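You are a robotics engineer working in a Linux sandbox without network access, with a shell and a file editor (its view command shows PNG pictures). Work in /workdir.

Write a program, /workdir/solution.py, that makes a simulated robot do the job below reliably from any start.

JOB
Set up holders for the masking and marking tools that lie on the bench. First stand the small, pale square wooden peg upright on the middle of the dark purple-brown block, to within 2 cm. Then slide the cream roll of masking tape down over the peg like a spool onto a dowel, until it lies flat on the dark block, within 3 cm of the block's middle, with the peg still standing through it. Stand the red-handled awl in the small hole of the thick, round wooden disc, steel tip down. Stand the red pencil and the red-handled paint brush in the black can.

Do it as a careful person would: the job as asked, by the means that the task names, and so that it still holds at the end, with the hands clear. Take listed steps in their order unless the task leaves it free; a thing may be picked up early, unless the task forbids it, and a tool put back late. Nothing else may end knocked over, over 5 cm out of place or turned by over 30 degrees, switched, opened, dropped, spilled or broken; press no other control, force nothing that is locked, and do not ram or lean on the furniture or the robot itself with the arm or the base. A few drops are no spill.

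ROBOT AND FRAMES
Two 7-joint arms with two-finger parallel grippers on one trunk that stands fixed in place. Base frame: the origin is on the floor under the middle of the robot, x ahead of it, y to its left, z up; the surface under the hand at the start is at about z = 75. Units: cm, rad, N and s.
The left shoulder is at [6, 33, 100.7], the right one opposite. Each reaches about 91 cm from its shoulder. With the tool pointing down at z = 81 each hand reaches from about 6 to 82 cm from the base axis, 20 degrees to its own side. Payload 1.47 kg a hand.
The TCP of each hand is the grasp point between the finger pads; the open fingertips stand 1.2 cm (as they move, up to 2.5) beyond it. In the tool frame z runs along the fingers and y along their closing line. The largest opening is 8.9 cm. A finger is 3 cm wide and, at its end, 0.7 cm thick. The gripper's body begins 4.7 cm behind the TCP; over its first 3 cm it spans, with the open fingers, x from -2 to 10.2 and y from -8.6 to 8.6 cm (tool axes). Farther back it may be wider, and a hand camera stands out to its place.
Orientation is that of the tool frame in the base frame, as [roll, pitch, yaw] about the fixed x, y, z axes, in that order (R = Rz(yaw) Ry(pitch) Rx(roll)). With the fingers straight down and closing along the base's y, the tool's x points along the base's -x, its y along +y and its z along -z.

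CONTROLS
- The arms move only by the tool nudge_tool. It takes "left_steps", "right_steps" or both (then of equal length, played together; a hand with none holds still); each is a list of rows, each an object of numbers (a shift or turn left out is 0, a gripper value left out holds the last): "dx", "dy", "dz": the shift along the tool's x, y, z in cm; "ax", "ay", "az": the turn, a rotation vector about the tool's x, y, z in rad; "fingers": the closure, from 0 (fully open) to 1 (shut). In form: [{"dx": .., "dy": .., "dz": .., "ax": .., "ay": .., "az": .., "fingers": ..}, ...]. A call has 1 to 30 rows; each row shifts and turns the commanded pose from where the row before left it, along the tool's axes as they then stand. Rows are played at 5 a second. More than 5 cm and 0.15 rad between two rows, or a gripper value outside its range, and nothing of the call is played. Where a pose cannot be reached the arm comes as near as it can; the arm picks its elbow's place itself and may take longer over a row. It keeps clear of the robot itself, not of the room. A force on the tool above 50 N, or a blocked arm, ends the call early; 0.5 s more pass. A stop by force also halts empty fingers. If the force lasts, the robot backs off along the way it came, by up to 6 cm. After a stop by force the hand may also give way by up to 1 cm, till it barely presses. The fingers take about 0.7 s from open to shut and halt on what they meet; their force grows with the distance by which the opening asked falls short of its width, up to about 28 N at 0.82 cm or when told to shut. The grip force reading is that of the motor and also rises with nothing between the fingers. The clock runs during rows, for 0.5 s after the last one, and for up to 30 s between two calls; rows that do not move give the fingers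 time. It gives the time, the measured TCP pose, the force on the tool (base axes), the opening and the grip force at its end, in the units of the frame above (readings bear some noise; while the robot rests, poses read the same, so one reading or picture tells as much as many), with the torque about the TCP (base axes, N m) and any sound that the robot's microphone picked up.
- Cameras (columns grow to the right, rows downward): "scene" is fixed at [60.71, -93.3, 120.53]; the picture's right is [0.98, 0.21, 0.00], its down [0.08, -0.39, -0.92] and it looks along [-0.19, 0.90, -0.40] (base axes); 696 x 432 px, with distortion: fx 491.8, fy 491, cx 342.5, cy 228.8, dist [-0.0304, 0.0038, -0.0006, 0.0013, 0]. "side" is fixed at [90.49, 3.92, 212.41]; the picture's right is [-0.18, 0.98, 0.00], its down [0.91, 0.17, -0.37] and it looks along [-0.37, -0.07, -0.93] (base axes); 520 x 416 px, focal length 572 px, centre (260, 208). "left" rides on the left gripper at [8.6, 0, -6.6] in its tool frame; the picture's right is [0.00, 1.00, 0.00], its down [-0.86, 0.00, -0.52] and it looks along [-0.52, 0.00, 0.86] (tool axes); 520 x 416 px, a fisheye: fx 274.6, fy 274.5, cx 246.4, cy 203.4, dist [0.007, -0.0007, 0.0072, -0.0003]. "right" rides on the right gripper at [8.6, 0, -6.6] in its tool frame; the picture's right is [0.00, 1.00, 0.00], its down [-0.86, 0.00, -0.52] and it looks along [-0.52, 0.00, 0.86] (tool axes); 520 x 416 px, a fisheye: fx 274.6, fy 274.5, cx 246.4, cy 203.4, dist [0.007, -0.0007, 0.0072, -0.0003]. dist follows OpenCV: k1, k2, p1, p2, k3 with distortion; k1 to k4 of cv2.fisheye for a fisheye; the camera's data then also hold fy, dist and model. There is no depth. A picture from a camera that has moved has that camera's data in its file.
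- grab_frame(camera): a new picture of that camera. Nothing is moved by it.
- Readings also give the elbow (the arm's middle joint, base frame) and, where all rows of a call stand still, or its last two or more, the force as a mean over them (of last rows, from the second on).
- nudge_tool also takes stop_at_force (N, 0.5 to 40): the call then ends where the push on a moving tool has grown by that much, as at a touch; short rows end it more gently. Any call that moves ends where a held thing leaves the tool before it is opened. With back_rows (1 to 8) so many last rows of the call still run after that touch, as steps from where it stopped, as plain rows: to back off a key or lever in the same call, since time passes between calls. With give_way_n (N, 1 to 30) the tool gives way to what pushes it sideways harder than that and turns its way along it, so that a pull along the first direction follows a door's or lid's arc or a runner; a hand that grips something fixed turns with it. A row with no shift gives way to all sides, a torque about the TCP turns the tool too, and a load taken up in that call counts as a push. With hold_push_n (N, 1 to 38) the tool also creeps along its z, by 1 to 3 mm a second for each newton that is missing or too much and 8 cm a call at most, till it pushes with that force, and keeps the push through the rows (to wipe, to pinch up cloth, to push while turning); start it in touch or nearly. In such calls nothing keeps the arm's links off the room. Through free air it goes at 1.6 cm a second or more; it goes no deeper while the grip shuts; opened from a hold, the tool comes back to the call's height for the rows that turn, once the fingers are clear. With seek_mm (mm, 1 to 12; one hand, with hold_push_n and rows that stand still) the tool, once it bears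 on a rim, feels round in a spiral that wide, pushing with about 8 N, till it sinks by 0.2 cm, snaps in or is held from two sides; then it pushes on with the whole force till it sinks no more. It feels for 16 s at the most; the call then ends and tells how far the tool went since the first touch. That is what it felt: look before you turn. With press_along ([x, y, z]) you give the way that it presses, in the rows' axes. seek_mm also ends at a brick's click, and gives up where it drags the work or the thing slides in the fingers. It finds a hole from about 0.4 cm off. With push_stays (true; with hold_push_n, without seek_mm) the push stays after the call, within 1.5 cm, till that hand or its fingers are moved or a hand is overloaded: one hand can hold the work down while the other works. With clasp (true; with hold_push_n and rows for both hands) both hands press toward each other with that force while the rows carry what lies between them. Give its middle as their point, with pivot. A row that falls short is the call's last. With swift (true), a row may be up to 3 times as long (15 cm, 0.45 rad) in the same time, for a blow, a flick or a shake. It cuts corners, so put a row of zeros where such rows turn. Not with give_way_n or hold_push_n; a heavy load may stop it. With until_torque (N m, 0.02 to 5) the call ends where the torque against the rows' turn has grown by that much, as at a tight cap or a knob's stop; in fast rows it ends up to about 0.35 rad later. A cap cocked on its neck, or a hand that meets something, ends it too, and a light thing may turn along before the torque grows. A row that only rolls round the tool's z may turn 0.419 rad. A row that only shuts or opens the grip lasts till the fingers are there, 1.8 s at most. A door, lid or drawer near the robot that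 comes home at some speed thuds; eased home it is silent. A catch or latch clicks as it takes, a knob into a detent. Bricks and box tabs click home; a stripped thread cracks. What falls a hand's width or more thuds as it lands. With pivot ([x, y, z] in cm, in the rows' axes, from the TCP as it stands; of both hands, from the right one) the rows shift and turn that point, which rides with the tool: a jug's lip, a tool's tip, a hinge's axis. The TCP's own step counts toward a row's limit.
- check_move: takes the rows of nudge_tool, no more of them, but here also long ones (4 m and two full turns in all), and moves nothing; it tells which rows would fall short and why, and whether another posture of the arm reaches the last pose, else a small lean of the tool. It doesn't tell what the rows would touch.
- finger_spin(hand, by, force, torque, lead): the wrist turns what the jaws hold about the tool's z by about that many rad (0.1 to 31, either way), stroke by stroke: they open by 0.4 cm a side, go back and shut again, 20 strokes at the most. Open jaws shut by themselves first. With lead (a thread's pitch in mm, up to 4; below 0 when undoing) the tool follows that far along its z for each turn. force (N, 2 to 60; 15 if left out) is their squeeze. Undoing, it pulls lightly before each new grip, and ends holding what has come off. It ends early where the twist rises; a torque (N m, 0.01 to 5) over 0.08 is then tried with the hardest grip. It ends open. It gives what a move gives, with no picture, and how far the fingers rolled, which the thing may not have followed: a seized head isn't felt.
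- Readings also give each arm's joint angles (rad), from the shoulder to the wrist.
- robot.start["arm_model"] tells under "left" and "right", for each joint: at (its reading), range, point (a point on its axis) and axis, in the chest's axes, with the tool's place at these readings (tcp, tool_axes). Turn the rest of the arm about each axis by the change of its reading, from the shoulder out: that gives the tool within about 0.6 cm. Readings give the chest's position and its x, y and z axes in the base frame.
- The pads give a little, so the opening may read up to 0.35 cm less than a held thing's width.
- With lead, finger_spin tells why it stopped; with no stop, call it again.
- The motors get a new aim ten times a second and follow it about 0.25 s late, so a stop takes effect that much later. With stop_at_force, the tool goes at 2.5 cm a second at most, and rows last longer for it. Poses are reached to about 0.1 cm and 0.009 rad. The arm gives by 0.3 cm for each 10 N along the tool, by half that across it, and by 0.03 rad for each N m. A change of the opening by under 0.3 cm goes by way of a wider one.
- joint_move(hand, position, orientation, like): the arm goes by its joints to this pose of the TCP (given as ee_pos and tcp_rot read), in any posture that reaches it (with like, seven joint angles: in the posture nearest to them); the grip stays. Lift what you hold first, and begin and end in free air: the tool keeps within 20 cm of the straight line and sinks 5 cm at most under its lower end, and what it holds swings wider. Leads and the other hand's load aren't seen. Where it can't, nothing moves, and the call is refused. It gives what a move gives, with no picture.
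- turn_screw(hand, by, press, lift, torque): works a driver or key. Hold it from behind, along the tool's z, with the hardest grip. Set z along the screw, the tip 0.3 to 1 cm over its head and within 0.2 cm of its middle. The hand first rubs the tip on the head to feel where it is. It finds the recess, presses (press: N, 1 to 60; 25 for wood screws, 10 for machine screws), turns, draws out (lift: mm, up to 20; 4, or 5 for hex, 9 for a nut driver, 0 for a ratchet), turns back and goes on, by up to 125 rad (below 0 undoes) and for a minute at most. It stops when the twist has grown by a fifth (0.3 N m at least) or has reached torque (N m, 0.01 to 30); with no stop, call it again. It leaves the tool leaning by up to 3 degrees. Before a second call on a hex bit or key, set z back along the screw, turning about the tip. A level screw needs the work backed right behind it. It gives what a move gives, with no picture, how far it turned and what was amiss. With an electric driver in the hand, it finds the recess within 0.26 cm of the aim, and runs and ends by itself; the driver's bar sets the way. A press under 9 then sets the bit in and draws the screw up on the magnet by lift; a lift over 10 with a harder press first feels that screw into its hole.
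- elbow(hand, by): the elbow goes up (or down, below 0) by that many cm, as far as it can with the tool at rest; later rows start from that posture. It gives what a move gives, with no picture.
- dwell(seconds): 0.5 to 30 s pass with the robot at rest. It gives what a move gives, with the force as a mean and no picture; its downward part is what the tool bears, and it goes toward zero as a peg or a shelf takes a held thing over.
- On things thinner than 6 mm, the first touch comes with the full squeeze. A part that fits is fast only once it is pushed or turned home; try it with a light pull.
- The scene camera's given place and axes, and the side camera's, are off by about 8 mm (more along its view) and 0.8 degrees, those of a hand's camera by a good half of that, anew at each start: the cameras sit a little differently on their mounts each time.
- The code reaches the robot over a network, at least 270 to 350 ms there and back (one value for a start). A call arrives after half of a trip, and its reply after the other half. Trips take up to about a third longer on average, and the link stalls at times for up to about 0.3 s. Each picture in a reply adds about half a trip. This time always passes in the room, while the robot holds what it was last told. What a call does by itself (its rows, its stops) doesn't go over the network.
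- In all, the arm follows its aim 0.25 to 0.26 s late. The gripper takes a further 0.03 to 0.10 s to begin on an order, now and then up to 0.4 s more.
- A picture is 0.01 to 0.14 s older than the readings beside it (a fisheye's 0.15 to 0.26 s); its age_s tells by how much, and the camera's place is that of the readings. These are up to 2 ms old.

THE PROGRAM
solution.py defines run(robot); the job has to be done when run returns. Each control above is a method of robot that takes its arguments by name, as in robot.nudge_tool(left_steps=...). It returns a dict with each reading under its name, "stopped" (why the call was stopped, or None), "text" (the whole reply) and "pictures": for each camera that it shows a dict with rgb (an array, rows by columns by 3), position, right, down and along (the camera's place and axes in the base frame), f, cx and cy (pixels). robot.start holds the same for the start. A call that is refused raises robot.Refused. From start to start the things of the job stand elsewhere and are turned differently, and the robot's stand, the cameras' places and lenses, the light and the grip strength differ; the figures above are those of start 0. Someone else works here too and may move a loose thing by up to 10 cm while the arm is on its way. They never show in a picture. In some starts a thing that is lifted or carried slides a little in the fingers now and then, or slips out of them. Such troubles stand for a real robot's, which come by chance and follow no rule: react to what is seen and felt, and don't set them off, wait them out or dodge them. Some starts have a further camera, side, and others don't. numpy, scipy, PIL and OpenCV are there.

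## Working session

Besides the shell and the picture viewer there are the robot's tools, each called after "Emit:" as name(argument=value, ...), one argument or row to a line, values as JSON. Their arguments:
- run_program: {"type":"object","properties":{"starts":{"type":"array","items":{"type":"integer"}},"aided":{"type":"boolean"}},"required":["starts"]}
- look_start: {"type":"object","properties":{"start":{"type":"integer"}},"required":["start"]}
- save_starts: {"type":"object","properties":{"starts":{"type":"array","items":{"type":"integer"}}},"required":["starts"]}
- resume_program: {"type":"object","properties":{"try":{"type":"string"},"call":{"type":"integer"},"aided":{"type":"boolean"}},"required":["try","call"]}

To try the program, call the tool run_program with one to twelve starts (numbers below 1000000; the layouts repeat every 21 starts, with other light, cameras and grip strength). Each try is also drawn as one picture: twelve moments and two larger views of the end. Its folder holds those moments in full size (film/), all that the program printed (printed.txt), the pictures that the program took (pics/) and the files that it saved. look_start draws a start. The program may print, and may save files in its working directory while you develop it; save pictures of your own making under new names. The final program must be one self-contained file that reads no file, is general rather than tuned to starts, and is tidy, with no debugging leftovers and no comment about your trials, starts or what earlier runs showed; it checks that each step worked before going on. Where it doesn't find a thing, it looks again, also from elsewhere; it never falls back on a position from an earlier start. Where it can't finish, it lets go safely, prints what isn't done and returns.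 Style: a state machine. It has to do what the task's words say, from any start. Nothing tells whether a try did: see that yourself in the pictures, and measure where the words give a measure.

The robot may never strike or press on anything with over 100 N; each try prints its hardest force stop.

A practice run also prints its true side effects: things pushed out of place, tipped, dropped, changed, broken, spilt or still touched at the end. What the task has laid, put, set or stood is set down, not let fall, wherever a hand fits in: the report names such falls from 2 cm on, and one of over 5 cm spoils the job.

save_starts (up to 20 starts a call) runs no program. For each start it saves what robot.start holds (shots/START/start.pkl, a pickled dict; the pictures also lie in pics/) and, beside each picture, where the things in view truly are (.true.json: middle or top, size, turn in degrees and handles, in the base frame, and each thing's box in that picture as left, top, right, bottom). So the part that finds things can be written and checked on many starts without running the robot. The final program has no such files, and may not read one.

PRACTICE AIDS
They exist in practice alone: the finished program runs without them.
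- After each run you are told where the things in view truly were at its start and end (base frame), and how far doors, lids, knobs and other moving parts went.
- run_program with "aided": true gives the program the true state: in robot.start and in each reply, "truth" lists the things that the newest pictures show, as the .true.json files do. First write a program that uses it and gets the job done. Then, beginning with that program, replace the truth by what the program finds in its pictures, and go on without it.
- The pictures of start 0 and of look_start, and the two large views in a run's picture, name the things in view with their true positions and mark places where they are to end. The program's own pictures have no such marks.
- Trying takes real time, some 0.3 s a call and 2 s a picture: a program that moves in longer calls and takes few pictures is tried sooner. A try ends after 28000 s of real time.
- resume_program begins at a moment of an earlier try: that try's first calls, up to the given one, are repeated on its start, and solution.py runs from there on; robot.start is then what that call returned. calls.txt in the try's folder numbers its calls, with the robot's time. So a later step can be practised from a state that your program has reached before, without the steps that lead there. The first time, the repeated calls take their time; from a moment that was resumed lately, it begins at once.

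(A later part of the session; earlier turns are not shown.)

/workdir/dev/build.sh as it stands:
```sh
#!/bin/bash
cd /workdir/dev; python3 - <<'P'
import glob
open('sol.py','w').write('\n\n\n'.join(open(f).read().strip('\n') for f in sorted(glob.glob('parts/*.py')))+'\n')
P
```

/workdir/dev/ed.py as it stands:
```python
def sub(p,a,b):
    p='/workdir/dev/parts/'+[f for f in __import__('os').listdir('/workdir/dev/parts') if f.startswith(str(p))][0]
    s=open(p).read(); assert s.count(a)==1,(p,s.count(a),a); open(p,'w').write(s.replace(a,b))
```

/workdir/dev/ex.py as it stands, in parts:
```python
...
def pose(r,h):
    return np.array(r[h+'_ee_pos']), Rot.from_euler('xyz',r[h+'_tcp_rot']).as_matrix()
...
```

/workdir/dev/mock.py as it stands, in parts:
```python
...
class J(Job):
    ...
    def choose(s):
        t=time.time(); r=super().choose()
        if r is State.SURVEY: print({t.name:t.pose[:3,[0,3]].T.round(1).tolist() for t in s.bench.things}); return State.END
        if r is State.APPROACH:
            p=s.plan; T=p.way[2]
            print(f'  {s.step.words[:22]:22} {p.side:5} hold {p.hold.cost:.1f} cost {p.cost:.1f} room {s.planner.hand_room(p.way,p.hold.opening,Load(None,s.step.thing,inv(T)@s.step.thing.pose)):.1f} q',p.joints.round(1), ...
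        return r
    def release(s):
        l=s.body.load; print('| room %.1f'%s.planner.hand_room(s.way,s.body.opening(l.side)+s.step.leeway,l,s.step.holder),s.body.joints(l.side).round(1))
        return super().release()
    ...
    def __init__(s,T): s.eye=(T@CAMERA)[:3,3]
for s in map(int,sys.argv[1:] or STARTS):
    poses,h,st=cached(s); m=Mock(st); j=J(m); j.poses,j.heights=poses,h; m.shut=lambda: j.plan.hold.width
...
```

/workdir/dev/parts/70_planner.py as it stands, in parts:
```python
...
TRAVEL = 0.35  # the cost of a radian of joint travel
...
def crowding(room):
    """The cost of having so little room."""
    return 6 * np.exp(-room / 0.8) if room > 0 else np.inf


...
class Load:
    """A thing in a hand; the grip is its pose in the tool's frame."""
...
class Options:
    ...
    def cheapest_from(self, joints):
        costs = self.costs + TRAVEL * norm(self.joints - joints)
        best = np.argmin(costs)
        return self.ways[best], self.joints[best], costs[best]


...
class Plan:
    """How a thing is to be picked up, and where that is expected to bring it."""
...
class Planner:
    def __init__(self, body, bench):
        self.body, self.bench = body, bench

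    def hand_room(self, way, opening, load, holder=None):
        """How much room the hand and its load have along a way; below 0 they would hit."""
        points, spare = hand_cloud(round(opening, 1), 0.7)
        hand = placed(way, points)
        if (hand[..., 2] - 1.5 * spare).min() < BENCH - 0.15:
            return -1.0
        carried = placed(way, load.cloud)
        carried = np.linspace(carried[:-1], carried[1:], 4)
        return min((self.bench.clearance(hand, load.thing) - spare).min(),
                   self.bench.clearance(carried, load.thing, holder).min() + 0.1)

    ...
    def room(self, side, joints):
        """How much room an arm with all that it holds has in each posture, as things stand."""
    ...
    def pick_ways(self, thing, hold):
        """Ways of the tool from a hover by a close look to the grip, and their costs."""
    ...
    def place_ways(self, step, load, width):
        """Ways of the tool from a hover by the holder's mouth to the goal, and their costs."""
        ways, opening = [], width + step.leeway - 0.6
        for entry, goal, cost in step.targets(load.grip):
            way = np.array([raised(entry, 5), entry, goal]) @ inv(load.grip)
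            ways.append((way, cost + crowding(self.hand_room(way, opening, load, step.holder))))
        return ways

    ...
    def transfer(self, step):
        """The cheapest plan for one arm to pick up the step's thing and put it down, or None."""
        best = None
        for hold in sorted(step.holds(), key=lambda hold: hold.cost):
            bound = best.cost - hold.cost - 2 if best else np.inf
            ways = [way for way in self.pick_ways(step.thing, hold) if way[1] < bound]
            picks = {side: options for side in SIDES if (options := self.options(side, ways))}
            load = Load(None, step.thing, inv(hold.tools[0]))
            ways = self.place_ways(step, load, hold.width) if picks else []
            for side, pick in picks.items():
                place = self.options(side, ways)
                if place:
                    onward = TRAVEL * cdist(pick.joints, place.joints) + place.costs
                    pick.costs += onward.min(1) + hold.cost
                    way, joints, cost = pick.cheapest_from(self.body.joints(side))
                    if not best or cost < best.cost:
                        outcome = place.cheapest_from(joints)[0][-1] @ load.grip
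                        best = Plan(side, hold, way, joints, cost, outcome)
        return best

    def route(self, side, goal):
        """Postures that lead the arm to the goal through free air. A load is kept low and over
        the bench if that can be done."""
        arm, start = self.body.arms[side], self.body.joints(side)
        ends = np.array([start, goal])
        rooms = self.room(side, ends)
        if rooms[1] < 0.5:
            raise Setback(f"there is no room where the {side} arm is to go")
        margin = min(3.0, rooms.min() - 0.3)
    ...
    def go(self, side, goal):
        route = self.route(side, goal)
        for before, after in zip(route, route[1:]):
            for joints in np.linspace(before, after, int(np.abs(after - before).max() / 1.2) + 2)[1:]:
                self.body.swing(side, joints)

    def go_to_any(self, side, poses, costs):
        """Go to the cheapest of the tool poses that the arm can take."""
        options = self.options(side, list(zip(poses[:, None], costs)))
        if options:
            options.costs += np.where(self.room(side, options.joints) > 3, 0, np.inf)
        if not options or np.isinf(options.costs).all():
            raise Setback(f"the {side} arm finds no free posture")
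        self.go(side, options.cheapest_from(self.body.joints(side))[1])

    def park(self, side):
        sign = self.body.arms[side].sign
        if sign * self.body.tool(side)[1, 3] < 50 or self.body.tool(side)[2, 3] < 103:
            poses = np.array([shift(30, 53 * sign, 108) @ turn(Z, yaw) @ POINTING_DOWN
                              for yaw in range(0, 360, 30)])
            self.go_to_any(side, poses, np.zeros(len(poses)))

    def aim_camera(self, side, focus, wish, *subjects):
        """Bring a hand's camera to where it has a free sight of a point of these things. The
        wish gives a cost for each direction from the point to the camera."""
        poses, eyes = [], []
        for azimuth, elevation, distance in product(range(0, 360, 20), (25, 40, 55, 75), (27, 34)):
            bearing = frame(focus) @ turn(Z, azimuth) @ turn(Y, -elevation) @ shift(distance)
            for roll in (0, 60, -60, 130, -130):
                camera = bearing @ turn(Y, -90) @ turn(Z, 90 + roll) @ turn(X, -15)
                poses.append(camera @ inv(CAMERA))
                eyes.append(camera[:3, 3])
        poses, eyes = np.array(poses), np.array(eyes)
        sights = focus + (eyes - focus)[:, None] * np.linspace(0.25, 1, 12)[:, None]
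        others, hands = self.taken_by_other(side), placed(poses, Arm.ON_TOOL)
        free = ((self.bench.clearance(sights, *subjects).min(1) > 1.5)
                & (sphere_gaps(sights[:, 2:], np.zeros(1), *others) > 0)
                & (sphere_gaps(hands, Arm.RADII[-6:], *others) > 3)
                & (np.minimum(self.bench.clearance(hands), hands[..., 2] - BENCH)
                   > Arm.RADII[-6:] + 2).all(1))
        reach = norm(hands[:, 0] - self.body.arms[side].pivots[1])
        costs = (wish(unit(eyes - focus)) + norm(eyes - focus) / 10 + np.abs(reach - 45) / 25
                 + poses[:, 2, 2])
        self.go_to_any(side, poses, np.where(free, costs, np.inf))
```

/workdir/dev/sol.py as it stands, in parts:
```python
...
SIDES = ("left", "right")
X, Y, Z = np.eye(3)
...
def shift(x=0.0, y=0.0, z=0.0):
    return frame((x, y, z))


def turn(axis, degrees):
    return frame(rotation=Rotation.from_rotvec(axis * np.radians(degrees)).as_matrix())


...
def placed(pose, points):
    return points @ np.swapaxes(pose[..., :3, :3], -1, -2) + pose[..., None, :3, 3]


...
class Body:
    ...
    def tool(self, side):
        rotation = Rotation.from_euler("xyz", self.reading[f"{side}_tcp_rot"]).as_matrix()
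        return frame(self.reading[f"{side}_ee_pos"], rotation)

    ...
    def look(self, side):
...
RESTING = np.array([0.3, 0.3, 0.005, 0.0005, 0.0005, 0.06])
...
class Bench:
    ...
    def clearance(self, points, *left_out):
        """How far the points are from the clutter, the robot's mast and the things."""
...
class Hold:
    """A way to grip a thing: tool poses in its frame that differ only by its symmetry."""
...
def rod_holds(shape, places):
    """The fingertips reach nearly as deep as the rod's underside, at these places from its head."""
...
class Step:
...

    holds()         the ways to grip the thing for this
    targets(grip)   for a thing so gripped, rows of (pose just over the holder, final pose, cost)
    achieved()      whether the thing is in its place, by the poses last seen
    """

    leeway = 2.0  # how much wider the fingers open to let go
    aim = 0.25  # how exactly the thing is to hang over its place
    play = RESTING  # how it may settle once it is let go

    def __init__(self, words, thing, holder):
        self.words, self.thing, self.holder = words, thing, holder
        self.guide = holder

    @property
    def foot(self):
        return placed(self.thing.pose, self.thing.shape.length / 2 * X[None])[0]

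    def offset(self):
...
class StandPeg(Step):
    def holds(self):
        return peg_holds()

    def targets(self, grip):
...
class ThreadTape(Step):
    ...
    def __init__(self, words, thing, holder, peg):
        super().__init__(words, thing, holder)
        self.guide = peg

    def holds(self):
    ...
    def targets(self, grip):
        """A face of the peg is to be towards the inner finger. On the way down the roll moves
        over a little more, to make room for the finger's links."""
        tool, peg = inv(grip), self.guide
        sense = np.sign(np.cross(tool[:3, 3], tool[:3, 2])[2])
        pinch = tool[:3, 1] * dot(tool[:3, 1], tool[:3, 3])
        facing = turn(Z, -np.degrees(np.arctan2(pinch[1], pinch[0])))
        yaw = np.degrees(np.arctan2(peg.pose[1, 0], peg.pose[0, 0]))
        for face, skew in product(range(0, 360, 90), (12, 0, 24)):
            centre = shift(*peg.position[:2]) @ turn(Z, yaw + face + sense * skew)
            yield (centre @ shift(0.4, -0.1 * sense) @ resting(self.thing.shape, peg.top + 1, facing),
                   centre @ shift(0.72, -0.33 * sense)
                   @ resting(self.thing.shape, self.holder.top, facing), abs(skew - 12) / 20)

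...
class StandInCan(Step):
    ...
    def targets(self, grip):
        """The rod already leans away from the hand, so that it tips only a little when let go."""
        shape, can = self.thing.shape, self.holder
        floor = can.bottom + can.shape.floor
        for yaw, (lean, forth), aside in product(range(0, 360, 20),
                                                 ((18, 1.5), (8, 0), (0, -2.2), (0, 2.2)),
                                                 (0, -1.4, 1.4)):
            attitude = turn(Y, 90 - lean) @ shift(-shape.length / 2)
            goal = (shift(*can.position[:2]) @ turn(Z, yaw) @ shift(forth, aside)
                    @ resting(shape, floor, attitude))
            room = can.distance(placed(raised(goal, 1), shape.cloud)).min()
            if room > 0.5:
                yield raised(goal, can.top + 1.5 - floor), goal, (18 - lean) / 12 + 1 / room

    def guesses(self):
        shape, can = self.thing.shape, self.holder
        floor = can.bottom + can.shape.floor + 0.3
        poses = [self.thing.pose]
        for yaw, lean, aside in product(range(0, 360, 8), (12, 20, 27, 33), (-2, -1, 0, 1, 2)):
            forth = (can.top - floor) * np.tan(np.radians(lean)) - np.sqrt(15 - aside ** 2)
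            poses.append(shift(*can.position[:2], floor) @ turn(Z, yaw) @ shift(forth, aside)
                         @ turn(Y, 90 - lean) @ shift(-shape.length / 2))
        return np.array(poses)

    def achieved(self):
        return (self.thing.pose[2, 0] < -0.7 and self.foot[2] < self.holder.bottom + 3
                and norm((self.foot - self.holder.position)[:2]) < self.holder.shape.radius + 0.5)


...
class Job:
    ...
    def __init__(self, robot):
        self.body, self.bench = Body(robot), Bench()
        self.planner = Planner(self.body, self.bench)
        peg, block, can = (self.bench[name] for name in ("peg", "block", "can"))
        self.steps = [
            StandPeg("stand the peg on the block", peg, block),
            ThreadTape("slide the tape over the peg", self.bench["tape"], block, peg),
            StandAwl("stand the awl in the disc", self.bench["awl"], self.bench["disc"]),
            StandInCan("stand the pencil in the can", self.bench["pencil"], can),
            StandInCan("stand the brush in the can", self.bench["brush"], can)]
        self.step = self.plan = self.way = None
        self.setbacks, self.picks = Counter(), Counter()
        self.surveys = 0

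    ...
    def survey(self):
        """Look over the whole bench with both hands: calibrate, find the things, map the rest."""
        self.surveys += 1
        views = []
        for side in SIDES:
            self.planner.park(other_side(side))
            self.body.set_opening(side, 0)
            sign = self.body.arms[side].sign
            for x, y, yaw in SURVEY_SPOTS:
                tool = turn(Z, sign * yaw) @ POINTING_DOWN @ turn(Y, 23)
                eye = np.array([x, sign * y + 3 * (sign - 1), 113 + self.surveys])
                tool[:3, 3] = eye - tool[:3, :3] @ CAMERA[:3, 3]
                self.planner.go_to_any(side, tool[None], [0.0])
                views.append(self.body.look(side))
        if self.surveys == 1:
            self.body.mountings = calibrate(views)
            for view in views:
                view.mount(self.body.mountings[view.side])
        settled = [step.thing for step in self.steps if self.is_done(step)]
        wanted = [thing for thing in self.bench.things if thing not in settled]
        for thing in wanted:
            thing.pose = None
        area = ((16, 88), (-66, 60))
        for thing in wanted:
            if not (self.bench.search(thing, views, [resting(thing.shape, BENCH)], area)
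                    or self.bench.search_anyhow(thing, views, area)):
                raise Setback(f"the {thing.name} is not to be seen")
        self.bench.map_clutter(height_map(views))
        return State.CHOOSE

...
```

```bash
cat /tmp/a.txt /tmp/b.txt | grep -v ": done" | cut -c1-175; top -bn1 | head -12
```

```text
/workdir/dev/sol.py:1579: UserWarning: Gimbal lock detected. Setting third angle to zero since it is not possible to uniquely determine all angles.
  self.planner.go(load.side, joints)
/workdir/dev/sol.py:452: UserWarning: Gimbal lock detected. Setting third angle to zero since it is not possible to uniquely determine all angles.
  self.reading = control(**arguments)
100
  stand the peg on the b left  hold 0.6 cost 2.2 room 2.8 q [ 0.1  0.2 -0.1  1.7  0.   1.2 -1.7] t 2.6 | room 3.7 [ 0.7 -0.   0.   2.5  0.   0.7 -1.7]
  slide the tape over th right hold 0.0 cost 7.7 room 8.3 q [ 0.6  1.   0.1  1.   0.9  1.2 -1.9] t 4.2 | room 0.0 [ 0.5  0.8  0.1  1.5  0.8  1.4 -2.4]
  stand the awl in the d right hold 0.8 cost 3.1 room 2.8 q [ 0.6  0.2  0.1  1.9 -0.   1.  -2.5] t 1.3 | room 5.7 [-0.5  1.1  0.4  1.3  0.3  2.3 -2.6]
  stand the pencil in th right hold 1.3 cost 5.8 room 1.8 q [ 0.   0.6 -0.   1.3  0.   1.2  1.5] t 28.4 ALIGN: the left arm finds no free posture
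ALIGN: the left arm finds no free posture
ALIGN: the left arm finds no free posture
ALIGN: the left arm finds no free posture
ALIGN: the left arm finds no free posture
ALIGN: the left arm finds no free posture
ALIGN: the left arm finds no free posture
ALIGN: the left arm finds no free posture
ALIGN: the left arm finds no free posture
| room 3.7 [ 0.4  0.9  0.   1.4 -0.   0.9  1.2]
Not done: stand the pencil in the can; stand the brush in the can
 time 78 travel 34 moves 44 joint room 0.45
101
  stand the peg on the b left  hold 1.2 cost 4.8 room 1.1 q [ 0.3  0.8  0.1  0.8 -0.1  1.5  2. ] t 3.4 | room 3.7 [ 0.6  0.2  0.   2.2 -0.   0.8  1.9]
  slide the tape over th left  hold 0.0 cost 7.9 room 3.9 q [-0.5  0.2 -0.   2.2  1.   1.3 -2.4] t 3.8 | room 0.0 [ 0.2  0.6  0.1  1.9  1.   1.2 -2.4]
  stand the awl in the d left  hold 2.3 cost 6.0 room 1.6 q [ 0.8  0.5  0.   1.5 -0.1  1.2 -2.3] t 5.8 | room 3.7 [ 0.5  1.1  0.2  1.1  1.3  1.7 -2.3]
  stand the pencil in th right hold 1.3 cost 5.5 room 6.5 q [-0.2  0.3 -0.   1.8  0.   1.   0. ] t 31.6 | room 1.7 [-0.3  0.6  0.   1.7  1.   1.7 -2.4]
  stand the brush in the right hold 2.8 cost 8.3 room 9.6 q [-0.4 -0.2 -0.1  2.4 -0.   0.9 -0.2] t 48.6 | room 1.7 [-0.5  0.4 -0.   2.3  1.6  1.6  0.4]
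All done.
 time 121 travel 51 moves 51 joint room 0.49
103
  stand the peg on the b left  hold 0.6 cost 2.4 room 4.4 q [ 0.8 -0.1  0.   2.1  0.   1.1 -1.7] t 1.0 | room 3.7 [ 0.7 -0.4 -0.   2.8 -0.   0.7 -1.7]
  slide the tape over th left  hold 0.0 cost 8.4 room 3.1 q [-0.8  0.2  0.   2.2  0.8  1.4 -2.5] t 4.0 | room 0.0 [ 0.1  0.4  0.1  2.2  0.6  1.4 -2.7]
  stand the awl in the d left  hold 0.8 cost 3.1 room 4.2 q [ 0.9  0.2  0.   2.  -0.   1.  -2.2] t 1.2 | room 5.7 [ 0.8  0.8  0.1  1.7  1.8  1.3 -2.6]
  stand the pencil in th right hold 2.3 cost 12.9 room 0.0 q [ 0.2  0.3 -0.1  1.8  0.1  1.1 -0.7] t 6.2 | room 0.9 [-0.1  0.6  0.1  1.7  1.1  1.5 -2.4]
  stand the brush in the right hold 0.8 cost 7.6 room 8.2 q [-0.5 -0.2 -0.1  2.4 -0.   0.9 -0.4] t 35.8 | room 0.9 [-0.2  0.8  0.   1.7  1.3  1.8 -2.5]
All done.
 time 72 travel 44 moves 45 joint room 0.33
104
  stand the peg on the b right hold 0.6 cost 3.2 room 10.4 q [ 1.   1.   0.   0.5 -0.   1.6 -1.6] t 2.3 | room 3.7 [ 1.2  0.4  0.   1.9 -0.   0.9 -1.7]
  slide the tape over th left  hold 0.0 cost 9.1 room 12.5 q [-1.4  0.1  0.1  2.3  0.6  1.5 -2.6] t 3.3 | room 0.0 [-0.1  0.1  0.1  2.6  0.9  1.2 -2.7]
  stand the awl in the d left  hold 0.8 cost 3.1 room 4.3 q [ 0.8 -0.1 -0.   2.3 -0.   0.9 -2.4] t 1.4 | room 4.9 [ 0.5  0.6  0.1  2.1  1.3  1.6 -2.7]
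  stand the pencil in th right hold 1.3 cost 4.9 room 2.8 q [ 0.4  0.3 -0.2  1.8  0.1  1.  -1.5] t 12.1 | room 1.7 [ 0.1  0.6  0.   1.7  1.1  1.6 -2.4]
  stand the brush in the right hold 0.8 cost 8.2 room 2.4 q [-0.4 -0.1 -0.   2.3 -0.   0.9  1.2] t 49.6 | room 0.9 [ 0.   0.7  0.1  2.3 -1.  -1.3  0.1]
All done.
 time 97 travel 47 moves 48 joint room 0.30
105
  stand the peg on the b left  hold 0.6 cost 1.8 room 7.2 q [ 0.4  0.3 -0.   1.6  0.   1.2 -1.7] t 1.4 | room 3.7 [ 0.6  0.3  0.   2.  -0.   0.8 -1.7]
  set the awl aside      left  hold 3.0 cost 12.2 room 0.4 q [ 0.8  0.5  0.   1.4 -0.1  1.2 -2.3] t 10.5 | room 4.0 [ 0.5  0.8 -0.   1.5  0.1  1.  -1.2]
  slide the tape over th left  hold 0.0 cost 8.1 room 5.2 q [-0.5  0.4  0.2  1.9  0.6  1.6 -2.5] t 3.0 | room 0.0 [ 0.3  1.   0.1  1.1  0.7  1.7 -2.3]
  stand the awl in the d right hold 2.3 cost 7.7 room 0.9 q [0.6 0.8 0.  0.9 0.  1.5 2.1] t 4.6 | room 4.2 [ 1.2  0.6 -0.2  2.  -0.7  1.9  2.7]
  stand the pencil in th right hold 1.3 cost 5.3 room 3.0 q [-0.1  0.5 -0.1  1.6  0.   1.1  1.5] t 25.6 ALIGN: the left arm finds no free posture
ALIGN: the left arm finds no free posture
ALIGN: the left arm finds no free posture
ALIGN: the left arm finds no free posture
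ALIGN: the left arm finds no free posture
ALIGN: the left arm finds no free posture
ALIGN: the left arm finds no free posture
ALIGN: the left arm finds no free posture
ALIGN: the left arm finds no free posture
| room 3.9 [ 0.7  1.1  0.   0.9 -0.   1.1  1.5]
Not done: stand the pencil in the can; stand the brush in the can
 time 83 travel 41 moves 50 joint room 0.31
107
  stand the peg on the b left  hold 0.6 cost 4.1 room 1.0 q [-0.1  0.1  0.1  1.9 -0.   1.1 -2.7] t 0.9 | room 3.7 [ 0.7  0.   0.   2.4 -0.   0.7 -2.5]
  slide the tape over th left  hold 0.0 cost 7.8 room 4.2 q [-0.1  0.5 -0.   1.8  1.2  1.1 -2.2] t 3.9 | room -0.1 [ 0.2  0.4  0.   2.2  1.1  1.1 -2.5]
  stand the awl in the d right hold 1.6 cost 4.6 room 1.9 q [ 0.5  0.3  0.1  1.9 -0.   1.  -2.5] t 1.9 | room 5.0 [-0.2  1.   0.1  1.5  0.7  2.1 -2.6]
  stand the pencil in th right hold 1.3 cost 5.7 room 3.2 q [-0.1  0.5 -0.   1.5  0.   1.1  0.4] t 30.7 ALIGN: the left arm finds no free posture
ALIGN: the left arm finds no free posture
ALIGN: the left arm finds no free posture
ALIGN: the left arm finds no free posture
ALIGN: the left arm finds no free posture
ALIGN: the left arm finds no free posture
ALIGN: the left arm finds no free posture
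ALIGN: the left arm finds no free posture
ALIGN: the left arm finds no free posture
| room 4.5 [ 0.7  1.1  0.   0.9 -0.   1.1  1.5]
Not done: stand the pencil in the can; stand the brush in the can
 time 79 travel 36 moves 48 joint room 0.38
/workdir/dev/sol.py:1579: UserWarning: Gimbal lock detected. Setting third angle to zero since it is not possible to uniquely determine all angles.
  self.planner.go(load.side, joints)
/workdir/dev/sol.py:452: UserWarning: Gimbal lock detected. Setting third angle to zero since it is not possible to uniquely determine all angles.
  self.reading = control(**arguments)
109
  stand the peg on the b right hold 0.6 cost 2.7 room 1.9 q [ 0.8  0.  -0.2  2.   0.   1.1 -1.4] t 2.7 | room 3.7 [ 1.1  0.1  0.   2.3 -0.   0.7 -1.3]
  slide the tape over th right hold 0.0 cost 7.5 room 5.6 q [ 0.7  0.6  0.1  1.6  1.   1.2 -2.1] t 4.3 | room 0.0 [ 0.7  0.5  0.   2.   0.9  1.2 -2.5]
  stand the awl in the d left  hold 0.8 cost 3.6 room 1.6 q [ 0.8  0.1 -0.   2.1  0.   1.  -2.3] t 1.5 | room 4.5 [ 0.4  0.7  0.1  1.9  1.3  1.7 -2.6]
  stand the pencil in th right hold 1.3 cost 5.7 room 3.8 q [ 0.2  0.4 -0.   1.7  0.   1.1  1.8] t 41.7 | room 1.7 [ 0.8  0.5 -0.   1.9 -0.9  1.7  2.5]
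  stand the brush in the right hold 0.8 cost 7.5 room 6.3 q [-0.2 -0.  -0.1  2.2 -0.   0.9  0.4] t 50.7 ALIGN: the left arm finds no free posture
ALIGN: the left arm finds no free posture
ALIGN: the left arm finds no free posture
ALIGN: the left arm finds no free posture
ALIGN: the left arm finds no free posture
ALIGN: the left arm finds no free posture
ALIGN: the left arm finds no free posture
ALIGN: the left arm finds no free posture
ALIGN: the left arm finds no free posture
| room 7.5 [-0.1  0.1 -0.1  2.5  0.   0.5  0.6]
Not done: stand the brush in the can
 time 149 travel 42 moves 58 joint room 0.45
110
  stand the peg on the b left  hold 0.6 cost 2.9 room 1.4 q [ 0.1  0.1 -0.1  1.9  0.   1.1 -2.3] t 1.1 | room 3.7 [ 0.9  0.5  0.   1.8 -0.   0.9 -2.1]
  slide the tape over th left  hold 0.0 cost 8.1 room 10.7 q [-0.4  0.2  0.1  2.2  0.6  1.6 -2.6] t 3.1 | room 0.0 [ 0.6  0.9  0.1  1.3  0.6  1.7 -2.5]
  stand the awl in the d right hold 0.8 cost 3.6 room 2.2 q [ 0.6  0.2  0.   1.9 -0.   1.  -2.5] t 1.8 | room 5.7 [-0.3  0.8  0.1  1.7  1.1  1.8 -2.5]
  stand the pencil in th right hold 1.3 cost 5.2 room 3.8 q [ 0.   0.2 -0.1  1.9  0.   1.  -1.7] t 19.9 | room 1.7 [ 0.3  0.9  0.1  1.2  1.1  1.5 -2.2]
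  stand the brush in the right hold 0.8 cost 7.5 room 12.4 q [-0.2 -0.   0.   2.2  0.   0.9 -0.8] t 36.3 | room 0.9 [ 0.1  1.2  0.2  1.   1.2  1.8 -2.2]
All done.
 time 90 travel 46 moves 52 joint room 0.31
114
  stand the peg on the b left  hold 0.6 cost 1.8 room 4.8 q [ 0.3 -0.1 -0.1  2.1 -0.   1.1 -1.9] t 1.1 | room 3.7 [ 0.4  0.3  0.   2.  -0.   0.8 -1.9]
  slide the tape over th right hold 0.0 cost 8.2 room 6.9 q [ 0.7  0.4  0.2  2.3 -0.6 -0.6  0.2] t 3.8 | room -0.1 [ 0.5  0.7  0.1  2.2 -0.2 -0.7 -0. ]
  stand the awl in the d left  hold 0.8 cost 3.4 room 8.0 q [ 0.8  0.3  0.   1.8 -0.   1.  -2.3] t 2.0 | room 5.7 [ 0.8  1.1  0.2  1.2  1.7  1.2 -2.4]
  stand the pencil in th right hold 1.9 cost 9.0 room 0.7 q [-0.2  0.2 -0.   1.9  0.   1.   1.7] t 31.1 | room 1.7 [ 0.7  0.6 -0.   1.8 -1.3  1.4  2.4]
  stand the brush in the right hold 0.8 cost 7.9 room 4.7 q [ 0.1 -0.  -0.   2.2 -0.   0.9 -1.6] t 41.2 | room 0.9 [ 0.7  0.7 -0.3  2.3  0.5 -1.3  0.1]
All done.
 time 103 travel 55 moves 59 joint room 0.39
119
  stand the peg on the b left  hold 0.6 cost 3.1 room 1.9 q [ 0.1  0.7 -0.1  1.   0.   1.4 -1.5] t 0.8 | room 3.7 [ 0.7 -0.   0.   2.4  0.   0.7 -1.6]
  slide the tape over th left  hold 0.0 cost 7.9 room 5.1 q [-0.1  0.6 -0.   1.6  1.   1.3 -2.2] t 2.6 | room 0.0 [ 0.4  0.6  0.   1.8  0.7  1.4 -2.5]
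  stand the awl in the d right hold 0.8 cost 4.5 room 1.3 q [ 0.6  0.2  0.1  1.9 -0.   1.  -2.5] t 0.9 | room 5.7 [-0.3  0.9  0.3  1.6  0.5  2.1 -2.6]
  stand the pencil in th right hold 1.3 cost 6.2 room 5.6 q [-0.1  0.2 -0.   1.9  0.   1.   2.4] t 38.5 | room 1.7 [ 0.8  0.7 -0.   1.6 -1.2  1.5  2.3]
  stand the brush in the right hold 0.8 cost 8.9 room 3.4 q [-0.4  0.  -0.   2.2  0.   0.9  2.4] t 54.2 | room 0.7 [ 0.7  0.5  0.1  2.1 -1.9  1.2  2.6]
All done.
 time 123 travel 55 moves 58 joint room 0.44
120
  stand the peg on the b left  hold 0.6 cost 4.3 room 0.9 q [ 0.3 -0.  -0.2  2.1 -0.   1.1 -1.4] t 1.5 | room 3.7 [ 0.7 -0.2  0.   2.6  0.   0.7 -1.3]
  slide the tape over th right hold 0.0 cost 7.8 room 6.4 q [ 0.7  1.1  0.1  0.8  0.9  1.4 -1.8] t 4.2 | room -0.1 [ 0.7  0.9  0.   1.3  0.6  1.7 -2.5]
  stand the awl in the d right hold 3.3 cost 7.2 room 1.3 q [ 0.7  0.2  0.1  2.  -0.   1.   0.8] t 5.1 | room 2.8 [-0.1  0.3 -0.1  2.5  1.2  1.7  0.3]
  stand the pencil in th right hold 1.3 cost 5.0 room 2.6 q [ 0.2  0.6  0.   1.4 -0.   1.2 -2.5] t 16.0 | room 1.7 [ 0.1  0.6  0.   1.8  1.1  1.6 -2.4]
  stand the brush in the left  hold 0.8 cost 8.2 room 1.9 q [ 0.8  0.7  0.4  1.2 -0.2  1.2 -2.6] t 43.0 | room 1.3 [ 0.1  0.9  0.1  1.4  1.3  1.7 -2.4]
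All done.
 time 99 travel 51 moves 56 joint room 0.41
top - 20:25:10 up  1:49,  0 users,  load average: 1.03, 1.72, 1.29
Tasks: 71 total, 1 running, 70 sleep, 0 d-sleep, 0 stopped, 0 zombie
%Cpu(s):  0.0 us,  2.4 sy,  0.0 ni, 95.2 id,  2.4 wa,  0.0 hi,  0.0 si,  0.0 st 
MiB Mem :   3987.3 total,   3543.1 free,    327.1 used,    335.7 buff/cache     
MiB Swap:      0.0 total,      0.0 free,      0.0 used.   3660.1 avail Mem 

  PID USER      PR  NI    VIRT    RES    SHR S  %CPU  %MEM     TIME+ COMMAND
  439 root      20   0   22124  16408   5536 S   4.9   0.4   1:35.15 python3.13
    1 root      10 -10   67020  12920   9972 S   0.0   0.3   0:28.13 process_a+
    2 root      20   0       0      0      0 S   0.0   0.0   0:00.00 kthreadd
    3 root      20   0       0      0      0 S   0.0   0.0   0:00.00 pool_work+
    4 root       0 -20       0      0      0 I   0.0   0.0   0:00.00 kworker/R+
```

```bash
cd /workdir/dev; python3 - <<'E'
from ed import sub
sub(70,'''    def hand_room(self, way, opening, load, holder=None):
        """How much room the hand and its load have along a way; below 0 they would hit."""
''','''    def hand_room(self, way, opening, load, holder=None, brushed=None):
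        """How much room the hand and its load have along a way; below 0 they would hit. The
        load may touch its holder, and both may brush one further thing."""
''')
sub(70,'''self.bench.clearance(hand, load.thing) - spare).min(),
                   self.bench.clearance(carried, load.thing, holder).min() + 0.1)''','''self.bench.clearance(hand, load.thing, brushed) - spare).min(),
                   self.bench.clearance(carried, load.thing, holder, brushed).min() + 0.1)''')
sub(70,'''            ways.append((way, cost + crowding(self.hand_room(way, opening, load, step.holder))))''','''            room = self.hand_room(way, opening, load, step.holder, step.brushed)
            ways.append((way, cost + crowding(room)))''')
sub(70,"width + step.leeway - 0.6","width + step.leeway")
sub(70,"if room > 0 else","if room > 0.15 else")
s=open('parts/70_planner.py').read(); i=s.index("        best = None\n        for hold in sorted"); j=s.index("    def route(")
s=s[:i]+'''        ranked = [(hold.cost + min(cost for _, cost in ways), hold, ways) for hold in step.holds()
                  if (ways := self.pick_ways(step.thing, hold))]
        plans, bound = [], np.inf
        for rank, hold, ways in sorted(ranked, key=lambda entry: entry[0]):
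            if rank >= bound or len(plans) > 4:
                break
            picks = {side: options for side in SIDES if (options := self.options(side, ways))}
            load = Load(None, step.thing, inv(hold.tools[0]))
            ways = self.place_ways(step, load, hold.width) if picks else []
            for side, pick in picks.items():
                place = self.options(side, ways)
                if place:
                    onward = TRAVEL * cdist(pick.joints, place.joints) + place.costs
                    pick.costs += onward.min(1) + hold.cost
                    way, joints, cost = pick.cheapest_from(self.body.joints(side))
                    outcome = place.cheapest_from(joints)[0][-1] @ load.grip
                    plans.append(Plan(side, hold, way, joints, cost, outcome))
                    bound = min(bound, cost - 2.5)
        return min(plans, key=lambda plan: plan.cost, default=None)

'''+s[j:]
i=s.index("    def go_to_any"); j=s.index("    def park(")
s=s[:i]+'''    def go_to_any(self, side, poses, costs):
        """Go to a cheap one of the tool poses that the arm can take. Tells whether there is one."""
        order = np.argsort(costs)[:np.isfinite(costs).sum()]
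        for first in range(0, len(order), 60):
            options = self.options(side, [(poses[i, None], costs[i]) for i in order[first:first + 60]])
            if options:
                options.costs += np.where(self.room(side, options.joints) > 3, 0, np.inf)
                _, joints, cost = options.cheapest_from(self.body.joints(side))
                if np.isfinite(cost):
                    self.go(side, joints)
                    return True
        return False

'''+s[j:]
open('parts/70_planner.py','w').write(s)
sub(70,"(25, 40, 55, 75), (27, 34))","(20, 35, 55, 75), (27, 34, 42))")
sub(70,"        self.go_to_any(side, poses, np.where(free, costs, np.inf))","        return self.go_to_any(side, poses, np.where(free & (reach < 70), costs, np.inf))")
sub(70,"wish gives a cost for each direction from the point to the camera.","wish gives a cost for each direction from the point to the camera. Tells if it could.")
sub(90,'''                self.planner.go_to_any(side, tool[None], [0.0])
                views.append(self.body.look(side))''','''                if self.planner.go_to_any(side, tool[None], np.zeros(1)):
                    views.append(self.body.look(side))''')
sub(80,'''    play = RESTING  # how it may settle once it is let go
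''','''    play = RESTING  # how it may settle once it is let go
    brushed = None  # a thing that the hand passes too closely to keep a margin
''')
sub(80,"        self.guide = peg\n","        self.guide = self.brushed = peg\n")
sub(80,"abs(skew - 12) / 20)","abs(skew - 12) / 10 + face % 180 / 150)")
sub(80,'''        return placed(self.thing.pose, self.thing.shape.length / 2 * X[None])[0]
''','''        return min(self.thing.cloud, key=lambda point: point[2])
''')
sub(80,'''    def holds(self):
        return rod_holds(self.thing.shape, (2.5, 1.6))
''','''    def __init__(self, words, thing, holder, either_end):
        super().__init__(words, thing, holder)
        self.either_end = either_end

    def holds(self):
        yield from rod_holds(self.thing.shape, (2.5, 1.6))
        if self.either_end:
            for hold in rod_holds(self.thing.shape, (2.7,)):
                yield Hold(turn(Z, 180) @ hold.tools, hold.width, hold.opening, hold.cost + 1)

    def leaning(self, lean, head_up):
        """The rod's pose as it stands on the origin and leans towards -x."""
        return turn(Y, 90 - lean) @ shift(-self.thing.shape.length / 2) @ turn(Z, 180 * (not head_up))
''')
sub(80,"            attitude = turn(Y, 90 - lean) @ shift(-shape.length / 2)\n","            attitude = self.leaning(lean, inv(grip)[0, 3] < 0)\n")
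sub(80,'''        shape, can = self.thing.shape, self.holder
        floor = can.bottom + can.shape.floor + 0.3''','''        can = self.holder
        floor = can.bottom + can.shape.floor + 0.3''')
sub(80,"@ turn(Y, 90 - lean) @ shift(-shape.length / 2))","@ self.leaning(lean, self.thing.pose[2, 0] < 0.5))")
sub(80,"self.thing.pose[2, 0] < -0.7 and","abs(self.thing.pose[2, 0]) > 0.7 and")
sub(90,'self.bench["pencil"], can)','self.bench["pencil"], can, True)')
sub(90,'self.bench["brush"], can)','self.bench["brush"], can, False)')
E
sed -i "s/^for s in map(int,sys.argv\[1:\] or STARTS):/_ac=Planner.aim_camera\ndef ac(s,side,focus,wish,*a):\n    t=time.time(); r=_ac(s,side,focus,wish,*a)\n    if s.body.load:\n        e=(s.body.tool(side)@CAMERA)[:3,3]-focus; print(f'obs {r} d{norm(e):.0f} el{np.degrees(np.arcsin(unit(e)[2])):.0f} across {abs(unit(e)@s.body.tool(other_side(side))[:3,1]):.2f} t{time.time()-t:.1f}',end=' ')\n    return r\nPlanner.aim_camera=ac\nimport warnings; warnings.simplefilter('ignore')\n&/; s/q',p.joints.round(1),f't/t/; s/l,s.step.holder),s.body/l,s.step.holder,s.step.brushed),s.body/" mock.py
bash build.sh; (python3 mock.py 100 101 103 104 105 107 > /tmp/a.txt 2>&1 &  python3 mock.py 109 110 114 119 120 > /tmp/b.txt 2>&1; wait); cat /tmp/a.txt /tmp/b.txt | grep -v ": done" | cut -c1-175 | grep -v "stand the peg"
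```

```text
100
  slide the tape over th left  hold 0.0 cost 4.1 room 6.3 t 3.3 obs True d34 el20 across 0.93 t0.7 | room 0.9 [ 0.9  0.5  0.1  2.  -0.9  1.4  2.6]
  stand the awl in the d right hold 0.8 cost 3.8 room 2.1 t 1.4 obs True d27 el20 across 0.94 t1.1 | room 5.7 [-0.5  1.1  0.4  1.3  0.3  2.3 -2.6]
  stand the pencil in th right hold 1.3 cost 5.8 room 1.8 t 10.8 obs True d42 el35 across 0.53 t0.5 | room 1.7 [ 0.7  0.8 -0.1  1.4 -1.   1.7  2.3]
  stand the brush in the right hold 0.8 cost 7.5 room 3.4 t 6.6 obs True d27 el20 across 0.93 t0.9 | room 2.0 [ 0.4  0.3  0.4  2.5 -2.1  1.5  2.8]
All done.
 time 52 travel 52 moves 56 joint room 0.26
101
  slide the tape over th left  hold 0.0 cost 4.4 room 6.3 t 3.2 obs True d27 el20 across 0.94 t0.7 | room 0.9 [ 0.1  0.6  0.1  1.7  0.5  1.6 -2.6]
  stand the awl in the d right hold 0.8 cost 4.5 room 1.7 t 1.9 obs True d27 el20 across 0.93 t1.1 | room 5.2 [-0.6  0.6  0.2  2.   0.7  1.9 -2.7]
  stand the pencil in th right hold 1.3 cost 5.5 room 6.5 t 10.6 obs True d27 el20 across 0.93 t1.0 | room 1.7 [-0.3  0.6  0.   1.7  1.   1.7 -2.4]
  stand the brush in the right hold 2.8 cost 8.3 room 9.6 t 7.9 obs True d27 el20 across 0.93 t0.9 | room 1.7 [-0.5  0.4 -0.   2.3  1.6  1.6  0.4]
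All done.
 time 53 travel 56 moves 56 joint room 0.32
103
  slide the tape over th right hold 0.0 cost 4.4 room 4.7 t 2.7 obs True d27 el20 across 0.93 t1.1 | room 0.9 [ 0.7  0.4  0.   2.1  1.1  1.1 -2.5]
  stand the awl in the d left  hold 0.8 cost 3.1 room 4.2 t 1.2 obs True d27 el20 across 0.93 t1.1 | room 5.7 [ 0.8  0.8  0.1  1.7  1.8  1.3 -2.6]
  stand the pencil in th right hold 1.8 cost 7.7 room 4.3 t 6.9 obs True d34 el20 across 0.81 t0.4 | room 1.0 [ 0.8  0.6 -0.   1.8 -1.2  1.5  2.4]
  stand the brush in the right hold 0.8 cost 8.4 room 8.2 t 6.5 obs True d27 el20 across 0.81 t0.7 | room 0.3 [ 0.8  0.6 -0.   1.8 -1.2  1.5  2.4]
All done.
 time 45 travel 50 moves 54 joint room 0.50
104
  slide the tape over th left  hold 0.0 cost 5.9 room 12.5 t 3.5 obs True d27 el20 across 0.92 t1.1 | room 0.9 [-0.1  0.1  0.1  2.6  0.9  1.2 -2.7]
  stand the awl in the d left  hold 0.8 cost 3.1 room 4.3 t 1.4 obs True d27 el20 across 0.94 t1.3 | room 4.9 [ 0.5  0.6  0.1  2.1  1.3  1.6 -2.7]
  stand the pencil in th right hold 1.3 cost 4.9 room 2.8 t 11.8 obs True d27 el35 across 0.81 t2.6 | room 1.7 [ 0.1  0.6  0.   1.7  1.1  1.6 -2.4]
  stand the brush in the right hold 0.8 cost 8.2 room 2.4 t 7.8 obs True d27 el35 across 0.81 t0.9 | room 0.9 [ 0.   0.7  0.1  2.3 -1.  -1.3  0.1]
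All done.
 time 59 travel 48 moves 52 joint room 0.30
105
  set the awl aside      left  hold 3.0 cost 12.2 room 0.4 t 5.9 | room 4.0 [ 0.5  0.8 -0.   1.5  0.1  1.  -1.2]
  slide the tape over th right hold 0.0 cost 4.8 room 8.2 t 3.1 obs True d27 el20 across 0.94 t0.7 | room 0.9 [ 1.   0.4 -0.   2.2 -1.2  1.1  2.5]
  stand the awl in the d right hold 1.6 cost 5.6 room 1.4 t 2.7 obs True d34 el20 across 0.85 t0.8 | room 4.4 [ 1.2  0.6 -0.1  2.1 -0.8  1.8  2.8]
  stand the pencil in th right hold 1.3 cost 5.3 room 3.0 t 8.2 obs False d81 el18 across 0.11 t0.2 | room 1.7 [ 0.7  0.9 -0.1  1.3 -1.   1.7  2.3]
  stand the brush in the right hold 0.8 cost 7.7 room 4.8 t 5.4 obs True d27 el20 across 0.93 t0.8 | room 2.0 [ 1.1  0.9 -0.3  2.2  1.3 -1.3 -0. ]
All done.
 time 56 travel 53 moves 55 joint room 0.26
107
  slide the tape over th left  hold 0.0 cost 4.4 room 4.4 t 3.4 obs True d27 el20 across 0.89 t1.2 | room 0.9 [ 0.1  0.6  0.3  1.8  0.3  1.6 -2.7]
  stand the awl in the d right hold 0.8 cost 4.1 room 1.6 t 1.3 obs True d27 el20 across 0.91 t1.1 | room 5.2 [-0.2  0.9  0.1  1.5  0.8  2.1 -2.6]
  stand the pencil in th right hold 1.3 cost 5.7 room 3.2 t 13.2 obs True d34 el20 across 0.60 t0.5 | room 1.7 [ 0.8  1.  -0.1  1.1 -1.   1.9  2.3]
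  stand the brush in the right hold 0.8 cost 9.5 room 21.2 t 8.2 obs True d34 el20 across 0.60 t0.6 | room 0.3 [ 0.7  1.   0.   1.1 -1.   1.9  2.3]
All done.
 time 62 travel 54 moves 56 joint room 0.35
109
  slide the tape over th right hold 0.0 cost 4.3 room 5.6 t 3.3 obs True d27 el20 across 0.94 t1.0 | room 0.9 [ 0.7  0.5  0.   2.   0.9  1.2 -2.5]
  stand the awl in the d left  hold 0.8 cost 3.6 room 1.6 t 1.4 obs True d27 el20 across 0.91 t1.1 | room 4.5 [ 0.4  0.7  0.1  1.9  1.3  1.7 -2.6]
  stand the pencil in th right hold 1.3 cost 5.7 room 3.8 t 11.7 obs True d34 el35 across 0.71 t0.4 | room 1.7 [ 0.8  0.5 -0.   1.9 -0.9  1.7  2.5]
  stand the brush in the right hold 0.8 cost 7.6 room 6.3 t 7.7 obs True d42 el20 across 0.93 t3.6 | room 0.7 [ 0.8  1.  -0.2  1.2 -0.4  2.3  2.6]
All done.
 time 58 travel 47 moves 55 joint room 0.35
110
  slide the tape over th left  hold 0.0 cost 4.2 room 6.0 t 2.4 obs True d27 el20 across 0.93 t1.0 | room 0.9 [ 0.6  0.5  0.1  2.   1.5  0.8 -2.3]
  stand the awl in the d right hold 0.8 cost 3.6 room 2.2 t 1.4 obs True d27 el35 across 0.79 t1.2 | room 5.7 [-0.3  0.8  0.1  1.7  1.1  1.8 -2.5]
  stand the pencil in th right hold 1.3 cost 5.2 room 3.8 t 7.6 obs True d27 el20 across 0.93 t1.1 | room 1.7 [ 0.3  0.9  0.1  1.2  1.1  1.5 -2.2]
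  stand the brush in the right hold 0.8 cost 7.5 room 12.4 t 4.7 obs True d27 el20 across 0.93 t1.2 | room 0.9 [ 0.1  1.2  0.2  1.   1.2  1.8 -2.2]
All done.
 time 46 travel 46 moves 52 joint room 0.41
114
  slide the tape over th right hold 0.0 cost 4.3 room 5.6 t 3.3 obs True d27 el20 across 0.84 t1.0 | room 0.9 [ 0.4  0.7  0.1  1.6  1.   1.2 -2.3]
  stand the awl in the d right hold 0.8 cost 3.2 room 8.0 t 1.3 obs True d27 el20 across 0.91 t1.1 | room 5.7 [-0.9  0.9  0.5  1.7  0.2  2.1 -2.6]
  stand the pencil in th right hold 1.9 cost 9.0 room 0.7 t 7.1 obs True d34 el35 across 0.71 t0.4 | room 1.7 [ 0.7  0.6 -0.   1.8 -1.3  1.4  2.4]
  stand the brush in the right hold 0.8 cost 7.9 room 4.7 t 5.6 obs True d27 el20 across 0.93 t1.1 | room 0.9 [ 0.7  0.7 -0.3  2.3  0.5 -1.3  0.1]
All done.
 time 48 travel 51 moves 55 joint room 0.39
119
  slide the tape over th left  hold 0.0 cost 4.8 room 5.1 t 3.3 obs True d27 el20 across 0.94 t1.1 | room 0.9 [ 0.4  0.6  0.   1.8  0.7  1.4 -2.5]
  stand the awl in the d right hold 0.8 cost 4.5 room 1.3 t 1.5 obs True d27 el20 across 0.94 t1.2 | room 5.7 [-0.3  0.9  0.3  1.6  0.5  2.1 -2.6]
  stand the pencil in th right hold 1.3 cost 6.2 room 5.6 t 11.9 obs True d27 el20 across 0.81 t0.8 | room 1.7 [ 0.8  0.7 -0.   1.6 -1.2  1.5  2.3]
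  stand the brush in the right hold 0.8 cost 8.9 room 3.4 t 8.1 obs True d27 el20 across 0.93 t1.1 | room 0.7 [ 0.7  0.5  0.1  2.1 -1.9  1.2  2.6]
All done.
 time 60 travel 56 moves 59 joint room 0.44
120
  slide the tape over th left  hold 0.0 cost 4.3 room 5.3 t 2.8 obs True d27 el20 across 0.89 t1.0 | room 0.9 [ 0.3  0.4  0.1  2.2  0.9  1.2 -2.6]
  stand the awl in the d right hold 2.8 cost 7.1 room 0.9 t 1.6 obs True d27 el20 across 0.85 t0.7 | room 2.8 [-0.1  0.4 -0.1  2.5  1.2  1.7  0.2]
  stand the pencil in th right hold 1.3 cost 5.0 room 2.6 t 8.6 ALIGN: the left arm finds no free way
obs True d27 el35 across 0.81 t1.8 | room 1.7 [ 0.1  0.6  0.   1.8  1.1  1.6 -2.4]
  stand the brush in the left  hold 0.8 cost 8.2 room 1.9 t 5.1 obs True d27 el35 across 0.81 t1.6 | room 1.3 [ 0.1  0.9  0.1  1.4  1.3  1.7 -2.4]
All done.
 time 55 travel 51 moves 57 joint room 0.33
```

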